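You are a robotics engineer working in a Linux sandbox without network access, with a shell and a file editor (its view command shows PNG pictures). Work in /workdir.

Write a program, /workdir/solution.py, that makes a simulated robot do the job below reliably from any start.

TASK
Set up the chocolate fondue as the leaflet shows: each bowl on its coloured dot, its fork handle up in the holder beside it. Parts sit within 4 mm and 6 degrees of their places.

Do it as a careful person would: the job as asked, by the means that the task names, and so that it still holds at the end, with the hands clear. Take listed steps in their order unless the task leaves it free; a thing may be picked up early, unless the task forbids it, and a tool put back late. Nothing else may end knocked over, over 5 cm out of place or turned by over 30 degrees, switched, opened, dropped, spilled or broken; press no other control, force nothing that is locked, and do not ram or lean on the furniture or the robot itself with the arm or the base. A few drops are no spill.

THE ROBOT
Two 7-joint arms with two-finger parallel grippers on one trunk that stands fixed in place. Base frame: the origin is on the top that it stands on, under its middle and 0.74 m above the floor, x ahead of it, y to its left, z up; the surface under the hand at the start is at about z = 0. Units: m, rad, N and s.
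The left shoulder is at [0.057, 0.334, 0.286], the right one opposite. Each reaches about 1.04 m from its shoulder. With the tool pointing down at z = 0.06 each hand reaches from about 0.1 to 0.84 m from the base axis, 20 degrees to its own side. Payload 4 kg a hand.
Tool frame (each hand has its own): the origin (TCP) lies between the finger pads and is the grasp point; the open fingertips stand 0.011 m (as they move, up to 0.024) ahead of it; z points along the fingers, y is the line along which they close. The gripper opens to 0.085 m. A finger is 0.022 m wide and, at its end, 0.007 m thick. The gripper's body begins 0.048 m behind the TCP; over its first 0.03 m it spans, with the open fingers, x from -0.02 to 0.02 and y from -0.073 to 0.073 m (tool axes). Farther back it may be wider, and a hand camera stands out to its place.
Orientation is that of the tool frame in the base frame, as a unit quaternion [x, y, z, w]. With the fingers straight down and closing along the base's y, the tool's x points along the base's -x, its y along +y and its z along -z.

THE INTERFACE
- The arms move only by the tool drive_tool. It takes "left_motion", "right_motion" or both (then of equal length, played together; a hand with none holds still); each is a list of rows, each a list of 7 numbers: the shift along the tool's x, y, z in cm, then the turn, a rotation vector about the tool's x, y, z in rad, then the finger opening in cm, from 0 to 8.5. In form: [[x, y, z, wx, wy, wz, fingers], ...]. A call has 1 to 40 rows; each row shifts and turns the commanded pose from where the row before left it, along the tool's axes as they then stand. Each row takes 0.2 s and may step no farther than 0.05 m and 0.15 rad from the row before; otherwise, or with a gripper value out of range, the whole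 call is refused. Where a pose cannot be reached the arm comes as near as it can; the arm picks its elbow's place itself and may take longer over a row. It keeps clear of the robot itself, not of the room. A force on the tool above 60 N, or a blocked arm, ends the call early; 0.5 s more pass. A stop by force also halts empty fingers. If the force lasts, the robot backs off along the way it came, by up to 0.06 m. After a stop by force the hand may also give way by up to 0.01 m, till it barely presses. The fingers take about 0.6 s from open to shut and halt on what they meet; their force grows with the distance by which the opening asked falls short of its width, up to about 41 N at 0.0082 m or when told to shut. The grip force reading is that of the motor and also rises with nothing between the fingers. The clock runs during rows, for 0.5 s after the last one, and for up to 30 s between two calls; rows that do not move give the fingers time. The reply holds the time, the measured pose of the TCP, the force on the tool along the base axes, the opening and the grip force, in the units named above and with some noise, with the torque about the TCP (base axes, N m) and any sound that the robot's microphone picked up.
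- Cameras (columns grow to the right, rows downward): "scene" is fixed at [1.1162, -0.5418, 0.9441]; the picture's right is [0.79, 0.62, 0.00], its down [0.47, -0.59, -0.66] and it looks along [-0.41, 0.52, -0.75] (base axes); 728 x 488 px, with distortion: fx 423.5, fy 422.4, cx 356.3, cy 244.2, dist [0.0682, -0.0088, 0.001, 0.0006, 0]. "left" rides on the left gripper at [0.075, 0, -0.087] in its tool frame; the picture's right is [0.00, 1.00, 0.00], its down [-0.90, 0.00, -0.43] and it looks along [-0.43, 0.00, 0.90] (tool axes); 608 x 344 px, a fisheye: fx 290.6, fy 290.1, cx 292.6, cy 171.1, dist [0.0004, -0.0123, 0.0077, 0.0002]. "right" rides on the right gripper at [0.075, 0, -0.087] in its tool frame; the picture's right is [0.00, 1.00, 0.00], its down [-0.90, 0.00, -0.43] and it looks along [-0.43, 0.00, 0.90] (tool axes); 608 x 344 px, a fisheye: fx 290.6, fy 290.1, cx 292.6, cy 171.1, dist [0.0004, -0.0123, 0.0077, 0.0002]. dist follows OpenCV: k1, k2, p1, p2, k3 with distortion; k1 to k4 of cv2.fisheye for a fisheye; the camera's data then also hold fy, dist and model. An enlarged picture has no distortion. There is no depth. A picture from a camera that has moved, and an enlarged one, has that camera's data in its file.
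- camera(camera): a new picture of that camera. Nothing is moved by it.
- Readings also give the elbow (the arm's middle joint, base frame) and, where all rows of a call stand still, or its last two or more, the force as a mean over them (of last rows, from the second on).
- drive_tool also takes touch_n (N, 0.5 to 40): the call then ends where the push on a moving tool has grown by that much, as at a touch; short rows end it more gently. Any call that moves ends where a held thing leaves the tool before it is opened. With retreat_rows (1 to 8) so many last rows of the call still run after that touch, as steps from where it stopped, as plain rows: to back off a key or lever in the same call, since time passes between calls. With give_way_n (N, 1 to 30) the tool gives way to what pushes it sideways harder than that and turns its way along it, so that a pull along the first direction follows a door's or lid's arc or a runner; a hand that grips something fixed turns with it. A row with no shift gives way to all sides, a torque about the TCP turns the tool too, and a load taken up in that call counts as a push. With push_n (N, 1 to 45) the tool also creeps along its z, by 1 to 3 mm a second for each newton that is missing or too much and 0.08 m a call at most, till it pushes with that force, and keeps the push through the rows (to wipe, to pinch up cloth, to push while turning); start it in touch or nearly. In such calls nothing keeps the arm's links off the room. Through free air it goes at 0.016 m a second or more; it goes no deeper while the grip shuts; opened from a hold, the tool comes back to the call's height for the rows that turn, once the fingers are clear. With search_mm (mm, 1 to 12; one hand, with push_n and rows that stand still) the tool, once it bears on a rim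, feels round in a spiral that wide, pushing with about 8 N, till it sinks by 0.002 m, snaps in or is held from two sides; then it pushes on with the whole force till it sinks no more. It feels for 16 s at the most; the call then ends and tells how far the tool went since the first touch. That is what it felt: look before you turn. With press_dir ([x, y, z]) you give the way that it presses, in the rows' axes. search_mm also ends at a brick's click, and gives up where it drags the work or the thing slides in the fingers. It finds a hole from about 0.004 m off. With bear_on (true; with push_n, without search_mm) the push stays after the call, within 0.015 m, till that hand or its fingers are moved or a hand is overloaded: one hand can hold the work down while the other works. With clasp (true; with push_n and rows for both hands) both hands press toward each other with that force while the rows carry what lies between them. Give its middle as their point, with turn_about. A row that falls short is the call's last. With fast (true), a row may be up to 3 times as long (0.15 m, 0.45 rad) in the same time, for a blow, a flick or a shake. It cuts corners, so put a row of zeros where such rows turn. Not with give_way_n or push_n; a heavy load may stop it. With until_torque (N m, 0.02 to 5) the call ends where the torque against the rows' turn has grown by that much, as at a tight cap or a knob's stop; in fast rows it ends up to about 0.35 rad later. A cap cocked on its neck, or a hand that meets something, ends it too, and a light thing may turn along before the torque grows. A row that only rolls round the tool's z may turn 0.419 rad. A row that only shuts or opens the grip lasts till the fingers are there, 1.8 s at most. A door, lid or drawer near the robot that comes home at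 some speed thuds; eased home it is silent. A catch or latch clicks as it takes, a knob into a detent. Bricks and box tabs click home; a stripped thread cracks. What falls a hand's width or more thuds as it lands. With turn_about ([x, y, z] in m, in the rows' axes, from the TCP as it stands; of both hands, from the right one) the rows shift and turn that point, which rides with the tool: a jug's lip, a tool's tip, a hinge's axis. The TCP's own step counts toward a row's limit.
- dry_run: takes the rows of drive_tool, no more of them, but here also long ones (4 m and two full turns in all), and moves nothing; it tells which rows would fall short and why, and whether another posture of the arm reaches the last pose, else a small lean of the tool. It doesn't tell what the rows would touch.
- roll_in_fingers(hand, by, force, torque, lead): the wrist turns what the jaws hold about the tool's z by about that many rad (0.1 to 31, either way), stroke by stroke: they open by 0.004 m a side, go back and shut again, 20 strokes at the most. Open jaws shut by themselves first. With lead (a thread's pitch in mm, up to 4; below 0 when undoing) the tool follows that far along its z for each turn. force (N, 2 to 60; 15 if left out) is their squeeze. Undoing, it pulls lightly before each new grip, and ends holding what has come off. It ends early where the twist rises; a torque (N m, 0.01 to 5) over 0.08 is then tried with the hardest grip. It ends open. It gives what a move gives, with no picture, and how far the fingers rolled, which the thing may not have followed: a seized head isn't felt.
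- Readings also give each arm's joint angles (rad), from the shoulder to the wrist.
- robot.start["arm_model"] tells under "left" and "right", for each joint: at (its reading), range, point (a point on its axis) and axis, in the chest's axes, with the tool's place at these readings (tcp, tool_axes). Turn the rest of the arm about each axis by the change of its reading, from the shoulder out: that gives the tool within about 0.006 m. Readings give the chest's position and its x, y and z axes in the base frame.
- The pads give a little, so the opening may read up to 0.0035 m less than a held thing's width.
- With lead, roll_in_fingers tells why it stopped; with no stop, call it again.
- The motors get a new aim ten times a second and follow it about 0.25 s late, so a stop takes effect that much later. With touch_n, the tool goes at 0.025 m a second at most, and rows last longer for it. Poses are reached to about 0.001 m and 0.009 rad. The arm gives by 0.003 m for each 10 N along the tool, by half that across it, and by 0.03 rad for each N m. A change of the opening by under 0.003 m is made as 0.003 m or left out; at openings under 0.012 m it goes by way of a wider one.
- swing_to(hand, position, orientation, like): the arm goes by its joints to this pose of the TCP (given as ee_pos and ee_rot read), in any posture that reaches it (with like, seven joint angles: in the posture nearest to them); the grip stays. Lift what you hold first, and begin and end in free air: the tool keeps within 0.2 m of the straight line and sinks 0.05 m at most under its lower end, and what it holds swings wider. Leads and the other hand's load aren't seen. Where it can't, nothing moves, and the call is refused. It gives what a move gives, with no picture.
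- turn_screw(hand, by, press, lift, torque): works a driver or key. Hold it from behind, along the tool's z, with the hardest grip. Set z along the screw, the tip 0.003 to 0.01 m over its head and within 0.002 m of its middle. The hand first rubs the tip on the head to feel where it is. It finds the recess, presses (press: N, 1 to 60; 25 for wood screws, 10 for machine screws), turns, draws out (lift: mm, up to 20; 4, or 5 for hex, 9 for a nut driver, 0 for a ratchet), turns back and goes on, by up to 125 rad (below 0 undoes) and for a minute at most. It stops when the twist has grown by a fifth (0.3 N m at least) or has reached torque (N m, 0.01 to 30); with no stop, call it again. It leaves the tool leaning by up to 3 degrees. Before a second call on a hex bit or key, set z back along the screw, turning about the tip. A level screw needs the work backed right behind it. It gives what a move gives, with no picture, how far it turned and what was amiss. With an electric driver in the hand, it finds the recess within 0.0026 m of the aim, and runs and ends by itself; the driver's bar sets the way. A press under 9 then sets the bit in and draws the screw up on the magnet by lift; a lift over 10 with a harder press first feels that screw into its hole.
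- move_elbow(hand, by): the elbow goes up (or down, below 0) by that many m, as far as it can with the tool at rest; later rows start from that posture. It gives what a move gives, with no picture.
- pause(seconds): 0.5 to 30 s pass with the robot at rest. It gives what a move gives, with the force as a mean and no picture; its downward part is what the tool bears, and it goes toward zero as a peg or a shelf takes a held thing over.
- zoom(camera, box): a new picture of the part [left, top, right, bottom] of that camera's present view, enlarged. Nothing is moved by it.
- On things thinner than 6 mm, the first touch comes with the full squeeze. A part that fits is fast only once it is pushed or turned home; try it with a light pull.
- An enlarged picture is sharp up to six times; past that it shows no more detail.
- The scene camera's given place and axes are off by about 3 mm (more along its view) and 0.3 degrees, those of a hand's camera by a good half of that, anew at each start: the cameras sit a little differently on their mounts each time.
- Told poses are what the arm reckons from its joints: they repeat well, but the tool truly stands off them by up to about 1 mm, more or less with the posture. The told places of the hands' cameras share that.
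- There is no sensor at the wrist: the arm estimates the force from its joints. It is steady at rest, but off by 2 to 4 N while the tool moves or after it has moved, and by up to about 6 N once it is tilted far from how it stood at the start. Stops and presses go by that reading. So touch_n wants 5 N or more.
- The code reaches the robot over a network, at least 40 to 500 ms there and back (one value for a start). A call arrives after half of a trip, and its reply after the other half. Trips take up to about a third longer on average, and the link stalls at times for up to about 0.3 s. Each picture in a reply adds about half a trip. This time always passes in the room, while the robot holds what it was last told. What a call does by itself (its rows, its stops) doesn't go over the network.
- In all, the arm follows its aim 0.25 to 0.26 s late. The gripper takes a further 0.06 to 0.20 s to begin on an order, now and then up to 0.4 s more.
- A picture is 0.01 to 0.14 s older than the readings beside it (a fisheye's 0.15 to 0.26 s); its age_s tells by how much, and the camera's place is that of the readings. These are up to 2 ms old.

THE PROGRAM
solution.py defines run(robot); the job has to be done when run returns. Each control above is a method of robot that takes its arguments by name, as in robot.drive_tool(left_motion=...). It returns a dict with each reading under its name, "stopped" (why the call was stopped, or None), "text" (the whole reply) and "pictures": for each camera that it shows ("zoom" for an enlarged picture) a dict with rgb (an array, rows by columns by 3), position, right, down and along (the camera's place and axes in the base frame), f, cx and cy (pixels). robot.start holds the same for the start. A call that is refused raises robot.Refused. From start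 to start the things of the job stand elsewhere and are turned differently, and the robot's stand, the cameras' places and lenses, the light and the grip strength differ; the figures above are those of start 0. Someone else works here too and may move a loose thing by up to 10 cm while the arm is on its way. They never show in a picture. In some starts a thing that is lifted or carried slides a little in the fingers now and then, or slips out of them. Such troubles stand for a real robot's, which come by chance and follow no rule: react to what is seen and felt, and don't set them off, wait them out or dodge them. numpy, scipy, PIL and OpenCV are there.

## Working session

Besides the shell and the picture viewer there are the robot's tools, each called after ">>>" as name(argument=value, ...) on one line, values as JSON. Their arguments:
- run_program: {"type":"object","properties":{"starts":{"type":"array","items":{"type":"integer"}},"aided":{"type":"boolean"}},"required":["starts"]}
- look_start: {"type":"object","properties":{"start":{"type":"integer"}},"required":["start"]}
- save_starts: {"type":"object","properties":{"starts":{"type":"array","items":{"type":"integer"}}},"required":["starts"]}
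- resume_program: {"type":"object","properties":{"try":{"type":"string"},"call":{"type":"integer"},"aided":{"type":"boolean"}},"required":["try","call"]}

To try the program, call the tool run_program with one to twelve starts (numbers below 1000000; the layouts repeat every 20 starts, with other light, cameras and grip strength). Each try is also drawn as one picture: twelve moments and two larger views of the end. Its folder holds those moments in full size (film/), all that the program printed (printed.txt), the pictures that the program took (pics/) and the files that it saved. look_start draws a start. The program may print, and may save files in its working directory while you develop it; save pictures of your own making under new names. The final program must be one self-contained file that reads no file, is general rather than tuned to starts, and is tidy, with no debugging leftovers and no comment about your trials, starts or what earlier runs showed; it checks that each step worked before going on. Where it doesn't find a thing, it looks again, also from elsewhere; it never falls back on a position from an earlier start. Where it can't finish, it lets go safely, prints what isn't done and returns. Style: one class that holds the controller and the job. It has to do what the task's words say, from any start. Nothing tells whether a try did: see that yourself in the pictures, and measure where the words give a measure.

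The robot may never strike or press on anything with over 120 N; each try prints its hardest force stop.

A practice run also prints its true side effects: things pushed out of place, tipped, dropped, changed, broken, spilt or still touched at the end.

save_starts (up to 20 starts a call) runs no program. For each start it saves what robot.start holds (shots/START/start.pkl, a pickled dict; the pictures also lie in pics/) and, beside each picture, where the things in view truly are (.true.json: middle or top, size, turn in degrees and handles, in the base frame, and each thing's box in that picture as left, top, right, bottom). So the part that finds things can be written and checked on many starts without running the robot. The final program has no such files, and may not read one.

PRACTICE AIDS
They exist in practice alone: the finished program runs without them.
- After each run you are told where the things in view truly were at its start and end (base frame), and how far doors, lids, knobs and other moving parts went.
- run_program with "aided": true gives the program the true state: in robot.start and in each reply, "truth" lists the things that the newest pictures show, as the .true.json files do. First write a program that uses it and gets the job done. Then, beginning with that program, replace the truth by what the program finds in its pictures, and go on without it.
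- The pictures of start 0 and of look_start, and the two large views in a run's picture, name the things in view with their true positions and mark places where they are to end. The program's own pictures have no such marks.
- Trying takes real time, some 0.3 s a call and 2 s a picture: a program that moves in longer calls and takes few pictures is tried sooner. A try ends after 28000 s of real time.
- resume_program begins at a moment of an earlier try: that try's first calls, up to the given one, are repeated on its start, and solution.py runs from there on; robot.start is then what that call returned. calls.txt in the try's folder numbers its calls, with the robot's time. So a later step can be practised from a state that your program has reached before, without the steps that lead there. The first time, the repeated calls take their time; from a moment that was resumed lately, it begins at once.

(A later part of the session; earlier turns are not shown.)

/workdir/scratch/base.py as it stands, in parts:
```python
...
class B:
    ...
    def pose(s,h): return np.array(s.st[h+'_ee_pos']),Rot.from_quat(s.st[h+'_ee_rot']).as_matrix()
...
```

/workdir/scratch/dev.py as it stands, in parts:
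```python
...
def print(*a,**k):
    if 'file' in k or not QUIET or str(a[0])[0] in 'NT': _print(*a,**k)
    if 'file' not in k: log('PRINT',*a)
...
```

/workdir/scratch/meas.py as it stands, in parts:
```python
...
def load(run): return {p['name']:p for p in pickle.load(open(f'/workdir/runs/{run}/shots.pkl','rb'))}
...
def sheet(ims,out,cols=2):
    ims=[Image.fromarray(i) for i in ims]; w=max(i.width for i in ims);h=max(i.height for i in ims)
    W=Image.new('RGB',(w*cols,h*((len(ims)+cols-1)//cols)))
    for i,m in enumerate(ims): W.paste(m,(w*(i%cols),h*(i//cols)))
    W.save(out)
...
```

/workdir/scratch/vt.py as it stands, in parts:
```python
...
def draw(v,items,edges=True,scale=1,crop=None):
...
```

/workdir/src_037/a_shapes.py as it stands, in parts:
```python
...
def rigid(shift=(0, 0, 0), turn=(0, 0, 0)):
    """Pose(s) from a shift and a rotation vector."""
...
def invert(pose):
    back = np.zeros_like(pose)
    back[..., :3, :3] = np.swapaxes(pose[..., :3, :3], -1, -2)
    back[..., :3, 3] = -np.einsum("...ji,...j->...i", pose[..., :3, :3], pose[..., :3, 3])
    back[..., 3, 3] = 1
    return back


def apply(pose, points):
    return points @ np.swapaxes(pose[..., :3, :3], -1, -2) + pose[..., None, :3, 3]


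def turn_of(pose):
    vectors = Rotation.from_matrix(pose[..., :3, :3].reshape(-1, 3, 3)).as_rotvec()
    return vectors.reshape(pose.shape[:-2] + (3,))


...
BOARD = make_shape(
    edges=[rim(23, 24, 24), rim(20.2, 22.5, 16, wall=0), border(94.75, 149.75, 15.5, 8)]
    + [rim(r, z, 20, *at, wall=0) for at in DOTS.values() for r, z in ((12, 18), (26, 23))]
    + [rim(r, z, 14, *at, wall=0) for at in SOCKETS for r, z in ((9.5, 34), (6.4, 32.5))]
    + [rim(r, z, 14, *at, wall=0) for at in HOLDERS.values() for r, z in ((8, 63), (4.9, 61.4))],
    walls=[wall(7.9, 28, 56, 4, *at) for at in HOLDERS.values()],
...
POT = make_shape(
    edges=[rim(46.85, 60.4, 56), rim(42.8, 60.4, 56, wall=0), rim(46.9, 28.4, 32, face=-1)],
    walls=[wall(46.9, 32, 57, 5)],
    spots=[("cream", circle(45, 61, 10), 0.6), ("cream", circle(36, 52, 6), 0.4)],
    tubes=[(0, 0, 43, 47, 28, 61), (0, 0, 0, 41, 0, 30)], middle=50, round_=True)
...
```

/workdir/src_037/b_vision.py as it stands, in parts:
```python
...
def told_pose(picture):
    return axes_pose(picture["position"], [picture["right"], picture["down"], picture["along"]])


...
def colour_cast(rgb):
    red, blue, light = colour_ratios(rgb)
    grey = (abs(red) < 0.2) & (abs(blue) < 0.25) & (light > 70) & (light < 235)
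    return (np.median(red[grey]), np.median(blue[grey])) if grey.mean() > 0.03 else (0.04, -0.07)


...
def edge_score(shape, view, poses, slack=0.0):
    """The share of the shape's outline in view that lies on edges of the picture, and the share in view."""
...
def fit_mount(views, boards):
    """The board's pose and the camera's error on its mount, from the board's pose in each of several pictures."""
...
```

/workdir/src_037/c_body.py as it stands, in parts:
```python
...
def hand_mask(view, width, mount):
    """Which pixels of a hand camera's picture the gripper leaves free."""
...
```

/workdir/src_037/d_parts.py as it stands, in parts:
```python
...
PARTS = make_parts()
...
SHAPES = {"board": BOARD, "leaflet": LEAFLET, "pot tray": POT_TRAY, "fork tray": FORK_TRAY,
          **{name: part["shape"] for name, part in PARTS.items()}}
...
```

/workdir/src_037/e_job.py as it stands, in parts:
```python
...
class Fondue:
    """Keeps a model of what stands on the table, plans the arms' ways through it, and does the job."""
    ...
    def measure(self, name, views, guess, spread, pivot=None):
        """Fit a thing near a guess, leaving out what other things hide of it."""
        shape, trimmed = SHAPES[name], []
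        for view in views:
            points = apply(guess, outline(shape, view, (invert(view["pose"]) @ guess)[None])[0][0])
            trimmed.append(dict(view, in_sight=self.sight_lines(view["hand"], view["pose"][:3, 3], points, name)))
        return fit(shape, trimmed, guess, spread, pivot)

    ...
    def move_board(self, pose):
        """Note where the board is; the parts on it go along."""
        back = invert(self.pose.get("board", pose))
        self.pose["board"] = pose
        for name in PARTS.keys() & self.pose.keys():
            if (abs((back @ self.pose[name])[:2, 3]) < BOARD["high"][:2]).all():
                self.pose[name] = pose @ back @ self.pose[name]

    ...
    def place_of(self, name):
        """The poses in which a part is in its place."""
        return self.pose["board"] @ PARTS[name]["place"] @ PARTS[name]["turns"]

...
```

View /workdir/scratch/a.png

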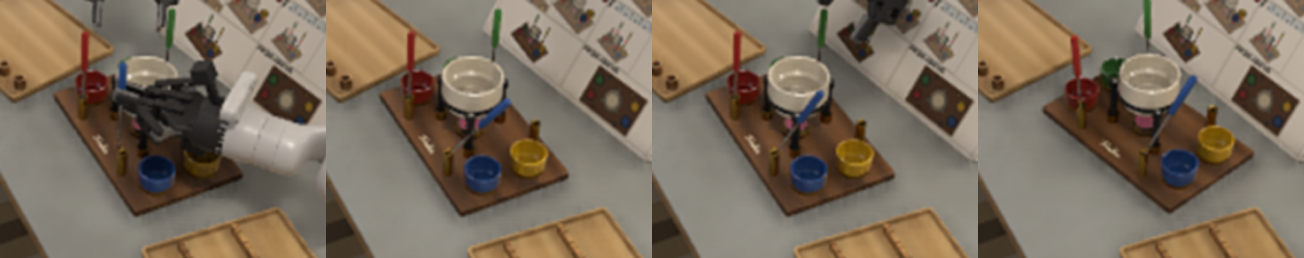

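```bash
cd /workdir/runs/037_start515 && python3 - <<'E'
import cv2,numpy as np,glob
fs=[421,423,430,432,439,441,493,495]
ims=[cv2.resize(cv2.imread(f'pics/{f}_zoom.png'),(456,456)) for f in fs]
for i,f in zip(ims,fs): cv2.putText(i,str(f),(5,20),0,.7,(255,255,255),2)
cv2.imwrite('/workdir/scratch/a.png',np.vstack([np.hstack(ims[0::2]),np.hstack(ims[1::2])]))
E
cat /workdir/scratch/vt.py
```

```text
import sys,time,pickle,glob; sys.path.insert(0,'/workdir/scratch')
from meas import sheet
exec(''.join(open(f'/workdir/src/{n}.py').read() for n in ['a_shapes','b_vision','c_body','d_parts','e_job']))
def loadrun(n,s='*'):
    D=pickle.load(open(glob.glob(f'/workdir/runs/{n:03d}_start{s}/dev.pkl')[0],'rb'))
    for v in D['views']:
        v['rgb']=cv2.imdecode(v['rgb'],1); v['maps']={}; v['free']=hand_mask(v,v['width'],v['mount'])
    return D
def draw(v,items,edges=True,scale=1,crop=None):
    im=v['rgb'].copy(); im[~v['free']]=im[~v['free']]//2+np.array([0,0,70],'u1')
    if scale!=1: im=cv2.resize(im,None,fx=scale,fy=scale,interpolation=cv2.INTER_AREA if scale<1 else cv2.INTER_CUBIC)
    if edges:
        d=(edges_of(v)[0].data[:,:2]+.5)*scale-.5; d=np.clip(np.rint(d).astype(int),0,np.array(im.shape[1::-1])-1); im[d[:,1],d[:,0]]=(255,255,255)
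    for sh,pose in items:
        _,u,a,s,f=outline(sh,v,(invert(v['pose'])@pose)[None])
        for q in u[0][f[0]]:
            if abs(q).max()<3000: cv2.circle(im,tuple(np.rint((q+.5)*scale-.5).astype(int)),1,(255,0,255),-1)
    if crop: im=im[int(crop[1]*scale):int(crop[3]*scale),int(crop[0]*scale):int(crop[2]*scale)]
    return im
def show(n,r,frame=np.eye(4)):
    P=invert(frame)@r['pose']; print(n,np.round(P[:3,3]*1000,2),np.round(np.degrees(turn_of(P)),2),'e%.2f p%.2f s%.2f'%(r['edge'],r['paint'],r['shown']))
def mshow(D,ids,out='/workdir/scratch/a.png',cols=3,edges=False,scale=1):
    ims=[]
    for i in ids:
        m=D['meas'][i]
        for k in m['views']: ims.append(draw(D['views'][k],[(SHAPES[m['name']],m['result']['pose'])],edges,scale))
    sheet(ims,out,min(cols,len(ims)))
def ortho(v,frame,z,half,s):
    g=np.arange(-half,half,s); X=np.stack(np.broadcast_arrays(g[:,None],g[None,:],z),-1).reshape(-1,3)
    u=pixels(v,apply(invert(v['pose'])@frame,X)).reshape(len(g),len(g),2).astype('f4')
    im=cv2.remap(v['rgb'],u[...,0],u[...,1],cv2.INTER_CUBIC)
    for k in np.arange(-.2,.21,.02):
        x=int(round((k+half)/s))
        if 0<=x<len(g): col=(255,0,0) if abs(k)<1e-6 else (0,255,255) if abs(round(k*100))==10 else (0,120,255); im[::5,x]=col; im[x,::5]=col
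    return im
def dims(pairs,build,A,B,top=5,sig=.5):
    """pairs: (view,pose); build(a,b)->shape rows"""
    S=np.zeros((len(A),len(B)))
    for i,a in enumerate(A):
        for j,b in enumerate(B):
            rows=build(a,b); sh=make_shape(edges=[rows] if rows.shape[1]==12 else [np.zeros((0,12))],walls=[rows] if rows.shape[1]==5 else [],spots=[],tubes=[(0,0,0,1,0,1)])
            tot=n=0
            for v,p in pairs:
                _,u,ang,sc,f=outline(sh,v,(invert(v['pose'])@p)[None]); ok=cells(v,u)[2]&f
                if not ok.any(): continue
                t=edges_of(v)[0]; q=t.data[t.query(edge_key(u[ok],ang[ok]))[1]]; nrm=np.stack([np.cos(ang[ok]),np.sin(ang[ok])],-1)
                off=((q[:,:2]-u[ok])*nrm).sum(1); good=(length(q[:,:2]-u[ok])<2.5)&(length(q[:,2:]-edge_key(u[ok],ang[ok])[:,2:])<2.5)
                tot+=(np.exp(-.5*(off/sig)**2)*good).sum(); n+=ok.sum()
            S[i,j]=tot/max(n,1)
    from scipy.ndimage import maximum_filter
    m=(S==maximum_filter(S,5)); idx=np.argwhere(m); idx=idx[np.argsort(-S[m])][:top]
    return [(round(float(A[i]),2),round(float(B[j]),2),round(S[i,j],2)) for i,j in idx][ WARN:0@0.007] global loadsave.cpp:275 findDecoder imread_('pics/421_zoom.png'): can't open/read file: check file path/integrity
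Traceback (most recent call last):
  File "<stdin>", line 3, in <module>
cv2.error: OpenCV(4.12.0) /io/opencv/modules/imgproc/src/resize.cpp:4208: error: (-215:Assertion failed) !ssize.empty() in function 'resize'
```

View /workdir/scratch/a.png

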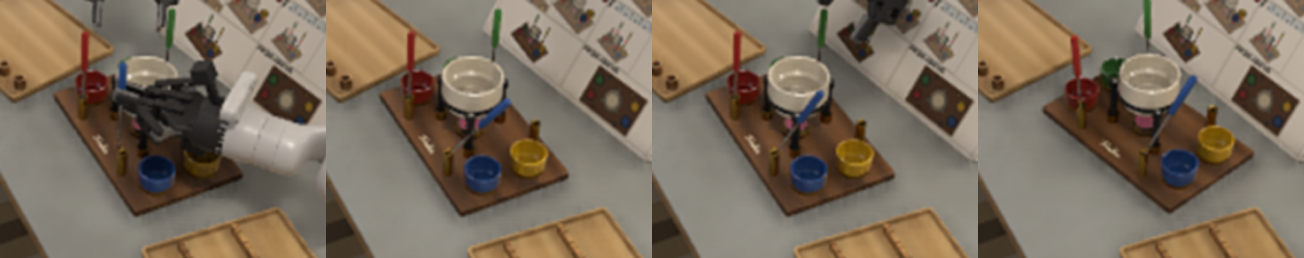

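```bash
cd /workdir/runs/037_start515 && python3 - <<'E'
import cv2,numpy as np,glob,json
calls=[int(l.split()[0]) for l in open('calls.txt') if l.split()[3] in('zoom','camera')]
files=sorted([f for f in glob.glob('pics/*.png') if not f.startswith('pics/000')],key=lambda f:int(f[5:].split('_')[0]))
print(len(calls),len(files)); M=dict(zip(calls,files)); json.dump(M,open('/workdir/scratch/m515.json','w'))
fs=[421,423,430,432,439,441,493,495]; print([M[f] for f in fs])
ims=[cv2.resize(cv2.imread(M[f]),(456,456)) for f in fs]
for i,f in zip(ims,fs): cv2.putText(i,str(f),(5,20),0,.7,(255,255,255),2)
cv2.imwrite('/workdir/scratch/a.png',np.vstack([np.hstack(ims[0::2]),np.hstack(ims[1::2])]))
E
```

```text
334 334
['pics/469_zoom.png', 'pics/471_zoom.png', 'pics/479_zoom.png', 'pics/481_zoom.png', 'pics/488_zoom.png', 'pics/490_zoom.png', 'pics/544_zoom.png', 'pics/546_zoom.png']
```

View /workdir/scratch/a.png

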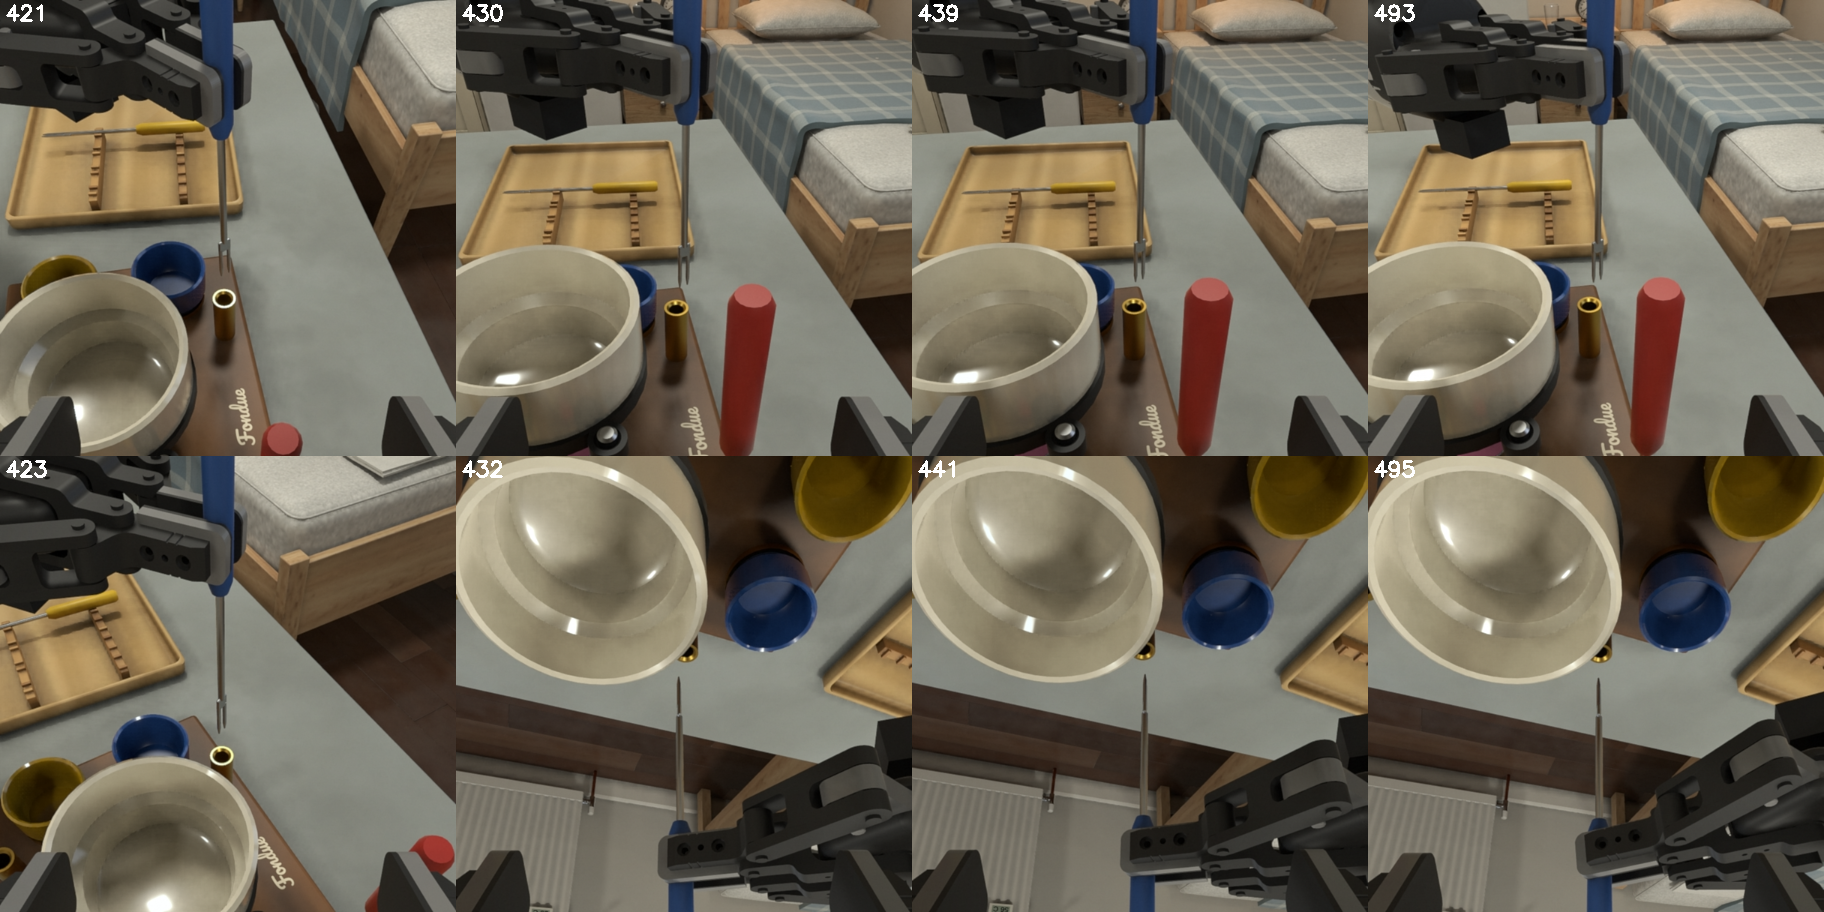

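```bash
cd /workdir/scratch && sed -n 272,290p ../src/b_vision.py; cat > rp.py <<'E'
"""replay of clean runs from their pictures"""
from vt import *
import json
class Rp:
    def __init__(s,run,layout,board,calib=(23,25,27)):
        s.d=d=f'/workdir/runs/{run}/'
        calls=[int(l.split()[0]) for l in open(d+'calls.txt') if l.split()[3] in('zoom','camera')]
        files=sorted([f for f in glob.glob(d+'pics/*.png') if '/000_' not in f],key=lambda f:int(f.split('/')[-1].split('_')[0])); s.M=dict(zip(calls,files))
        class R: start=pickle.load(open(f'/workdir/shots/{layout}/start.pkl','rb'))
        s.j=j=Fondue(R); s.cast=colour_cast(cv2.imread(d+'pics/000_right.png')[...,::-1]); s.fix=np.eye(4); j.pose['board']=board
        V=[s.view(c) for c in calib]; F=[j.measure('board',[v],board,[.005,.005,.004,.005,.005,.02]) for v in V]
        j.pose['board'],s.fix=fit_mount(V,[f['pose'] for f in F]); s.board=j.pose['board']
    def view(s,c):
        p=json.load(open(s.M[c][:-3]+'json')); p['rgb']=np.ascontiguousarray(cv2.imread(s.M[c])[...,::-1])
        v=dict(p,hand='right',pose=told_pose(p)@s.fix,cast=s.cast,maps={},blur=1.0 if 'zoom' in s.M[c] else .7); v['free']=hand_mask(v,.085,s.j.told_mount['right']@s.fix); return v
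if __name__=='__main__':
    r=Rp('037_start515',15,rigid([.58,-.01,0])); j=r.j; B=r.board; print(np.round(B[:3,3]*1000,1),np.degrees(turn_of(B)))
    for n in list(PARTS)[:10]+['red fork','green fork']: j.pose[n]=j.place_of(n)[0]
    H=np.array([[.076,.07,.063]]); ims=[]
    for pair in [(377,379),(400,402),(421,423),(430,432),(439,441),(493,495)]:
        V=[r.view(c) for c in pair]
        f=j.measure('board',V,j.pose['board'],np.array([.002,.002,.001,.002,.002,.008]))
        print(pair,'e%.2f s%.2f'%(f['edge'],f['shown']),np.round(1000*(apply(f['pose'],H)-apply(B,H)),1),np.round(np.degrees(turn_of(f['pose']@invert(B))),2))
        if f['shown']>.2: j.move_board(f['pose'])
        if pair[0] in(421,430): ims+=[draw(v,[(BOARD,j.pose['board'])],False,.75) for v in V]
    sheet(ims,'a.png',4)
E
python3 rp.py
```

```text
    while len(poses) and len(kept) < most:
        kept.append(poses[0])
        far = length(middle_of(shape, poses) - middle_of(shape, poses[0])) > gap
        poses = poses[far | ((apart(poses, poses[0])[1] > 0.3) & (not any_turn))]
    return np.array(kept)


def fit_mount(views, boards):
    """The board's pose and the camera's error on its mount, from the board's pose in each of several pictures."""
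    rows = [np.c_[np.eye(3), -view["pose"][:3, :3]] for view in views] + [np.eye(6)[2:3], 0.1 * np.eye(6)[3:]]
    values = [board[:3, 3] for board in boards] + [[0.0], np.zeros(3)]
    centre, shift = np.linalg.lstsq(np.vstack(rows), np.concatenate(values), rcond=None)[0].reshape(2, 3)
    level = rigid([*centre[:2], 0], [0, 0, np.arctan2(*np.mean(boards, 0)[1::-1, 0])])
    spread = np.array([0.003, 0.003, 0.0005, 0.002, 0.002, 0.01] + [0.002] * 3 + [0.004] * 3)
    change = settle(BOARD, views, level, level, np.r_[np.zeros(6), shift, np.zeros(3)][None], spread, 0.0015)[0]
    return moved(level, level, change), rigid(change[6:9], change[9:])
[ 5.789e+02 -1.080e+01 -2.000e-01] [-0.07845046 -0.00254061 -0.17511513]
(377, 379) e0.55 s0.40 [[-0.8 -1.3 -0.3]] [ 0.   -0.   -0.01]
(400, 402) e0.66 s0.43 [[ 1.5 -0.1  0.6]] [-0.    0.01 -0.1 ]
(421, 423) e0.20 s0.12 [[-2.4  1.9  0.9]] [0.  0.  0.2]
(430, 432) e0.10 s0.09 [[-1.   0.3  0.1]] [-0.01  0.01  0.06]
(439, 441) e0.10 s0.09 [[-1.3  0.8  0.3]] [-0.01  0.01  0.1 ]
(493, 495) e0.11 s0.09 [[-1.   0.9  0.3]] [-0.01  0.01  0.1 ]
```

View /workdir/scratch/a.png

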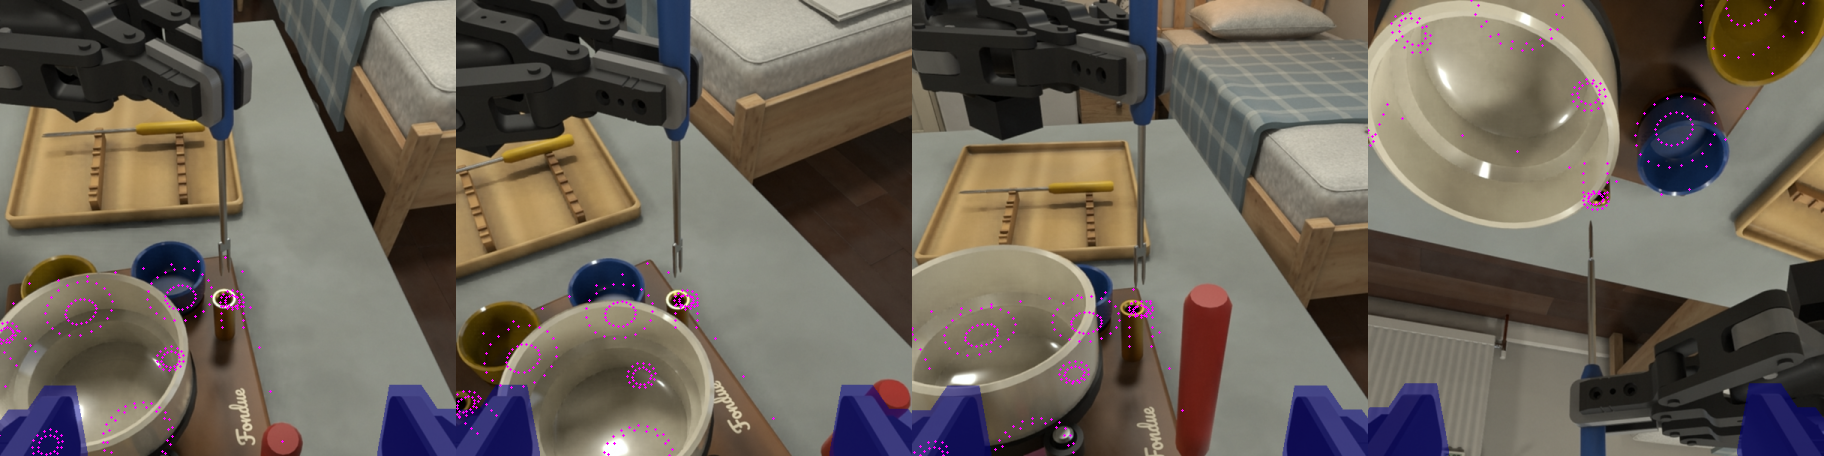

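```bash
cd /workdir/scratch && cat > t2.py <<'E'
from rp import *
r=Rp('037_start515',15,rigid([.58,-.01,0])); j=r.j; B=rigid([.58,-.01,0]); j.pose['board']=B
print('fix',np.round(r.fix[:3,3]*1000,1),np.round(np.degrees(turn_of(r.fix)),2))
for n in list(PARTS)[:10]+['red fork','green fork']: j.pose[n]=j.place_of(n)[0]
H=np.array([[.076,.07,.063]]); ims=[]
z=[c for c in r.M if 250<c<380 and 'zoom' in r.M[c]]; print(z)
for pair in [(377,379),(400,402),(421,423),(430,432),(493,495),(421,423,430,432),(514,516),(519,521),(523,525)]:
    V=[r.view(c) for c in pair]
    f=j.measure('board',V,B,np.array([.006,.006,.001,.002,.002,.03]))
    print(pair,'e%.2f s%.2f'%(f['edge'],f['shown']),'holder',np.round(1000*(apply(f['pose'],H)-apply(B,H)),1),'centre',np.round(1000*(f['pose']-B)[:3,3],1),np.round(np.degrees(turn_of(f['pose']@invert(B))),2),[np.round(v['pose'][:3,3],2).tolist() for v in V][:2])
    if pair in[(421,423),(400,402)]: ims+=[draw(v,[(BOARD,B),(POT,j.pose['pot']),(SHAPES['red fork'],j.pose['red fork']),(SHAPES['blue bowl'],j.pose['blue bowl'])],False,.75) for v in V]
sheet(ims,'a.png',4)
E
python3 t2.py
```

```text
fix [ 0.  -0.2 -3.3] [-0.03  0.15  0.07]
[253, 255, 262, 264, 278, 280, 282, 285, 294, 296, 298, 300, 309, 311, 313, 315, 324, 326, 328, 330, 339, 341, 346, 361, 363, 377, 379]
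(377, 379) e0.55 s0.40 holder [[-1.8 -2.4 -0.3]] centre [-2.  -2.1 -0.3] [-0.   -0.   -0.17] [[0.58, -0.21, 0.37], [0.4, -0.26, 0.32]]
(400, 402) e0.67 s0.43 holder [[ 0.6 -1.   0.5]] centre [ 0.3 -0.7  0.6] [-0.01  0.   -0.27] [[0.31, -0.01, 0.32], [0.48, 0.07, 0.37]]
(421, 423) e0.26 s0.12 holder [[-4.5  2.   0. ]] centre [-4.7  2.2  0. ] [ 0.    0.   -0.17] [[0.63, -0.12, 0.31], [0.57, -0.09, 0.31]]
(430, 432) e0.17 s0.09 holder [[-4.9  1.4 -0. ]] centre [-4.2  0.6 -0. ] [-0.    0.    0.58] [[0.62, -0.16, 0.26], [0.46, -0.01, 0.28]]
(493, 495) e0.18 s0.09 holder [[-4.1  1.5  0.1]] centre [-3.5  0.8  0.1] [ 0.   -0.    0.55] [[0.62, -0.16, 0.26], [0.46, -0.01, 0.28]]
(421, 423, 430, 432) e0.22 s0.12 holder [[-4.6  1.9 -0. ]] centre [-4.8  2.1 -0. ] [ 0.    0.   -0.19] [[0.63, -0.12, 0.31], [0.57, -0.09, 0.31]]
(514, 516) e0.69 s0.34 holder [[ 2.5 -0.3  0.1]] centre [ 2.4 -0.2  0. ] [-0.   -0.   -0.02] [[0.68, 0.06, 0.32], [0.68, 0.07, 0.32]]
(519, 521) e0.76 s0.37 holder [[-2.1  0.9 -0.1]] centre [-2.2  1.  -0.1] [-0.    0.   -0.04] [[0.67, -0.06, 0.31], [0.71, 0.01, 0.32]]
(523, 525) e0.76 s0.39 holder [[-1.6 -1.1 -0.1]] centre [-1.9 -0.8 -0.1] [-0.01  0.   -0.24] [[0.48, 0.04, 0.31], [0.52, 0.15, 0.27]]
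```

View /workdir/scratch/a.png

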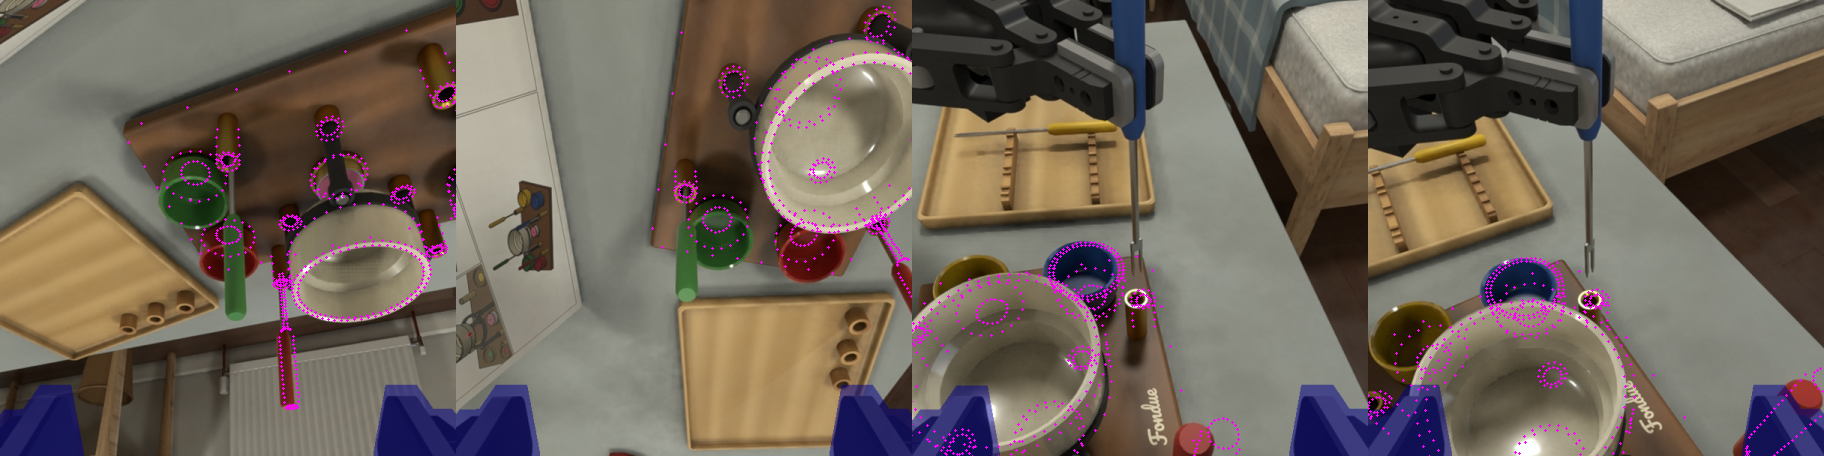

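```bash
cd /workdir/scratch && cat > t2.py <<'E'
from rp import *
r=Rp('037_start515',15,rigid([.58,-.01,0])); j=r.j; B=rigid([.58,-.01,0]); B2=rigid([.543,.001,0],[0,0,np.radians(15)]); j.pose={'board':B}
T={int(l.split()[0]):float(l.split()[1]) for l in open(r.d+'calls.txt')}
for c in r.M:
    if 2020<T[c]<2235:
        v=r.view(c); e=[edge_score(BOARD,v,b[None],.002) for b in (B,B2)]; tool=v['pose']@invert(j.told_mount['right'])
        print(c,int(T[c]),'old %.2f new %.2f shown %.1f'%(e[0][0][0],e[1][0][0],e[0][1][0]),np.round(tool[:3,3],2),np.round(tool[:3,2],1),np.round(tool[:3,0],1))
E
python3 t2.py
```

```text
895 2026 old 0.00 new 0.00 shown 0.0 [0.7  0.4  0.22] [-0.  0. -1.] [-0.2 -1.  -0. ]
897 2031 old 0.05 new 0.13 shown 0.1 [0.7  0.41 0.22] [ 0. -0. -1.] [0.8 0.6 0. ]
899 2036 old 0.22 new 0.48 shown 0.9 [0.55 0.41 0.22] [-0. -0. -1.] [ 1. -0. -0.]
901 2040 old 0.00 new 0.00 shown 0.0 [0.56 0.34 0.21] [-0.1  0.3 -1. ] [ 0.2 -0.9 -0.3]
905 2048 old 0.00 new 0.00 shown 0.0 [ 0.69 -0.43  0.22] [ 0. -0. -1.] [-0.2  1.  -0. ]
907 2054 old 0.09 new 0.10 shown 0.1 [ 0.7  -0.44  0.22] [ 0.  0. -1.] [ 0.8 -0.6 -0. ]
909 2058 old 0.22 new 0.28 shown 0.3 [ 0.55 -0.44  0.22] [-0. -0. -1.] [ 0.8 -0.6  0. ]
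911 2062 old 0.02 new 0.05 shown 0.0 [ 0.6  -0.39  0.21] [-0.2 -0.2 -1. ] [ 0.7  0.6 -0.3]
914 2070 old 0.11 new 0.45 shown 0.8 [0.64 0.14 0.2 ] [ 0.1 -0.4 -0.9] [ 0.2 -0.9  0.4]
916 2074 old 0.13 new 0.41 shown 0.7 [0.6  0.02 0.21] [ 0.2  0.2 -1. ] [-0.7 -0.6 -0.3]
920 2090 old 0.15 new 0.52 shown 0.9 [ 0.67 -0.03  0.22] [ 0.2  0.1 -1. ] [0.8 0.6 0.2]
922 2097 old 0.14 new 0.44 shown 0.7 [ 0.65 -0.06  0.21] [ 0.2  0.2 -1. ] [-0.7 -0.6 -0.3]
924 2105 old 0.17 new 0.38 shown 1.0 [ 0.52 -0.07  0.21] [ 0.1  0.3 -1. ] [-0.5 -0.8 -0.3]
927 2115 old 0.14 new 0.43 shown 1.0 [ 0.54 -0.01  0.22] [ 0.  0. -1.] [-0.8  0.6  0. ]
930 2126 old 0.13 new 0.49 shown 0.3 [0.69 0.23 0.22] [ 0.  -0.2 -1. ] [ 0.2 -1.   0.2]
932 2130 old 0.02 new 0.07 shown 0.1 [0.66 0.14 0.21] [ 0.1  0.3 -1. ] [-0.5 -0.8 -0.3]
934 2138 old 0.17 new 0.53 shown 0.3 [0.51 0.14 0.21] [ 0.1  0.3 -1. ] [-0.5 -0.8 -0.3]
936 2141 old 0.08 new 0.42 shown 0.3 [0.55 0.23 0.22] [-0.  -0.2 -1. ] [-0.2 -1.   0.2]
939 2153 old 0.21 new 0.50 shown 0.3 [ 0.69 -0.26  0.22] [ 0.   0.2 -1. ] [0.2 1.  0.2]
941 2157 old 0.03 new 0.03 shown 0.1 [ 0.66 -0.17  0.21] [ 0.2 -0.3 -1. ] [-0.5  0.8 -0.3]
943 2161 old 0.13 new 0.51 shown 0.3 [ 0.51 -0.17  0.21] [ 0.2 -0.3 -1. ] [-0.5  0.8 -0.3]
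945 2164 old 0.19 new 0.29 shown 0.3 [ 0.55 -0.26  0.22] [-0.   0.2 -1. ] [-0.2  1.   0.2]
948 2173 old 0.00 new 0.00 shown 0.0 [0.7  0.4  0.22] [-0. -0. -1.] [-0.2 -1.   0. ]
950 2178 old 0.05 new 0.13 shown 0.1 [0.7  0.41 0.22] [ 0.  0. -1.] [0.8 0.6 0. ]
952 2182 old 0.19 new 0.34 shown 0.3 [0.55 0.41 0.22] [ 0. -0. -1.] [ 0.8  0.6 -0. ]
954 2186 old 0.02 new 0.21 shown 0.1 [0.6  0.36 0.21] [-0.2  0.2 -1. ] [ 0.7 -0.6 -0.3]
958 2195 old 0.00 new 0.00 shown 0.0 [ 0.69 -0.43  0.22] [ 0. -0. -1.] [-0.2  1.  -0. ]
960 2200 old 0.10 new 0.08 shown 0.1 [ 0.7  -0.44  0.22] [-0. -0. -1.] [ 0.8 -0.6 -0. ]
962 2205 old 0.19 new 0.28 shown 0.3 [ 0.55 -0.44  0.22] [-0. -0. -1.] [ 0.8 -0.6 -0. ]
964 2209 old 0.02 new 0.04 shown 0.0 [ 0.6  -0.39  0.21] [-0.2 -0.2 -1. ] [ 0.7  0.6 -0.3]
968 2219 old 0.12 new 0.40 shown 0.9 [0.6  0.12 0.21] [ 0.3 -0.3 -0.9] [ 0.7 -0.6  0.4]
971 2232 old 0.00 new 0.02 shown 0.0 [0.63 0.32 0.11] [-0.  0. -1.] [ 1.  -0.1 -0. ]
```

```bash
cd /workdir; ls; wc -l src/*.py solution.py; cmp solution.py scratch/solution_037.py && echo same; diff -r src src_037 && echo srcsame; ls runs | tail -15
```

```text
build.py
pics
runs
scratch
shots
solution.py
src
src_024
src_026
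src_027b
src_028a
src_030
src_031
src_033
src_035
src_036
src_037
start0
   256 src/a_shapes.py
   287 src/b_vision.py
   221 src/c_body.py
    88 src/d_parts.py
   884 src/e_job.py
  1736 solution.py
  3472 total
same
srcsame
036_start28
036_start5
036_start7
037_start500
037_start503
037_start504
037_start508
037_start510
037_start511
037_start513
037_start515
037_start516
037_start517
037_start518
037_start519
```

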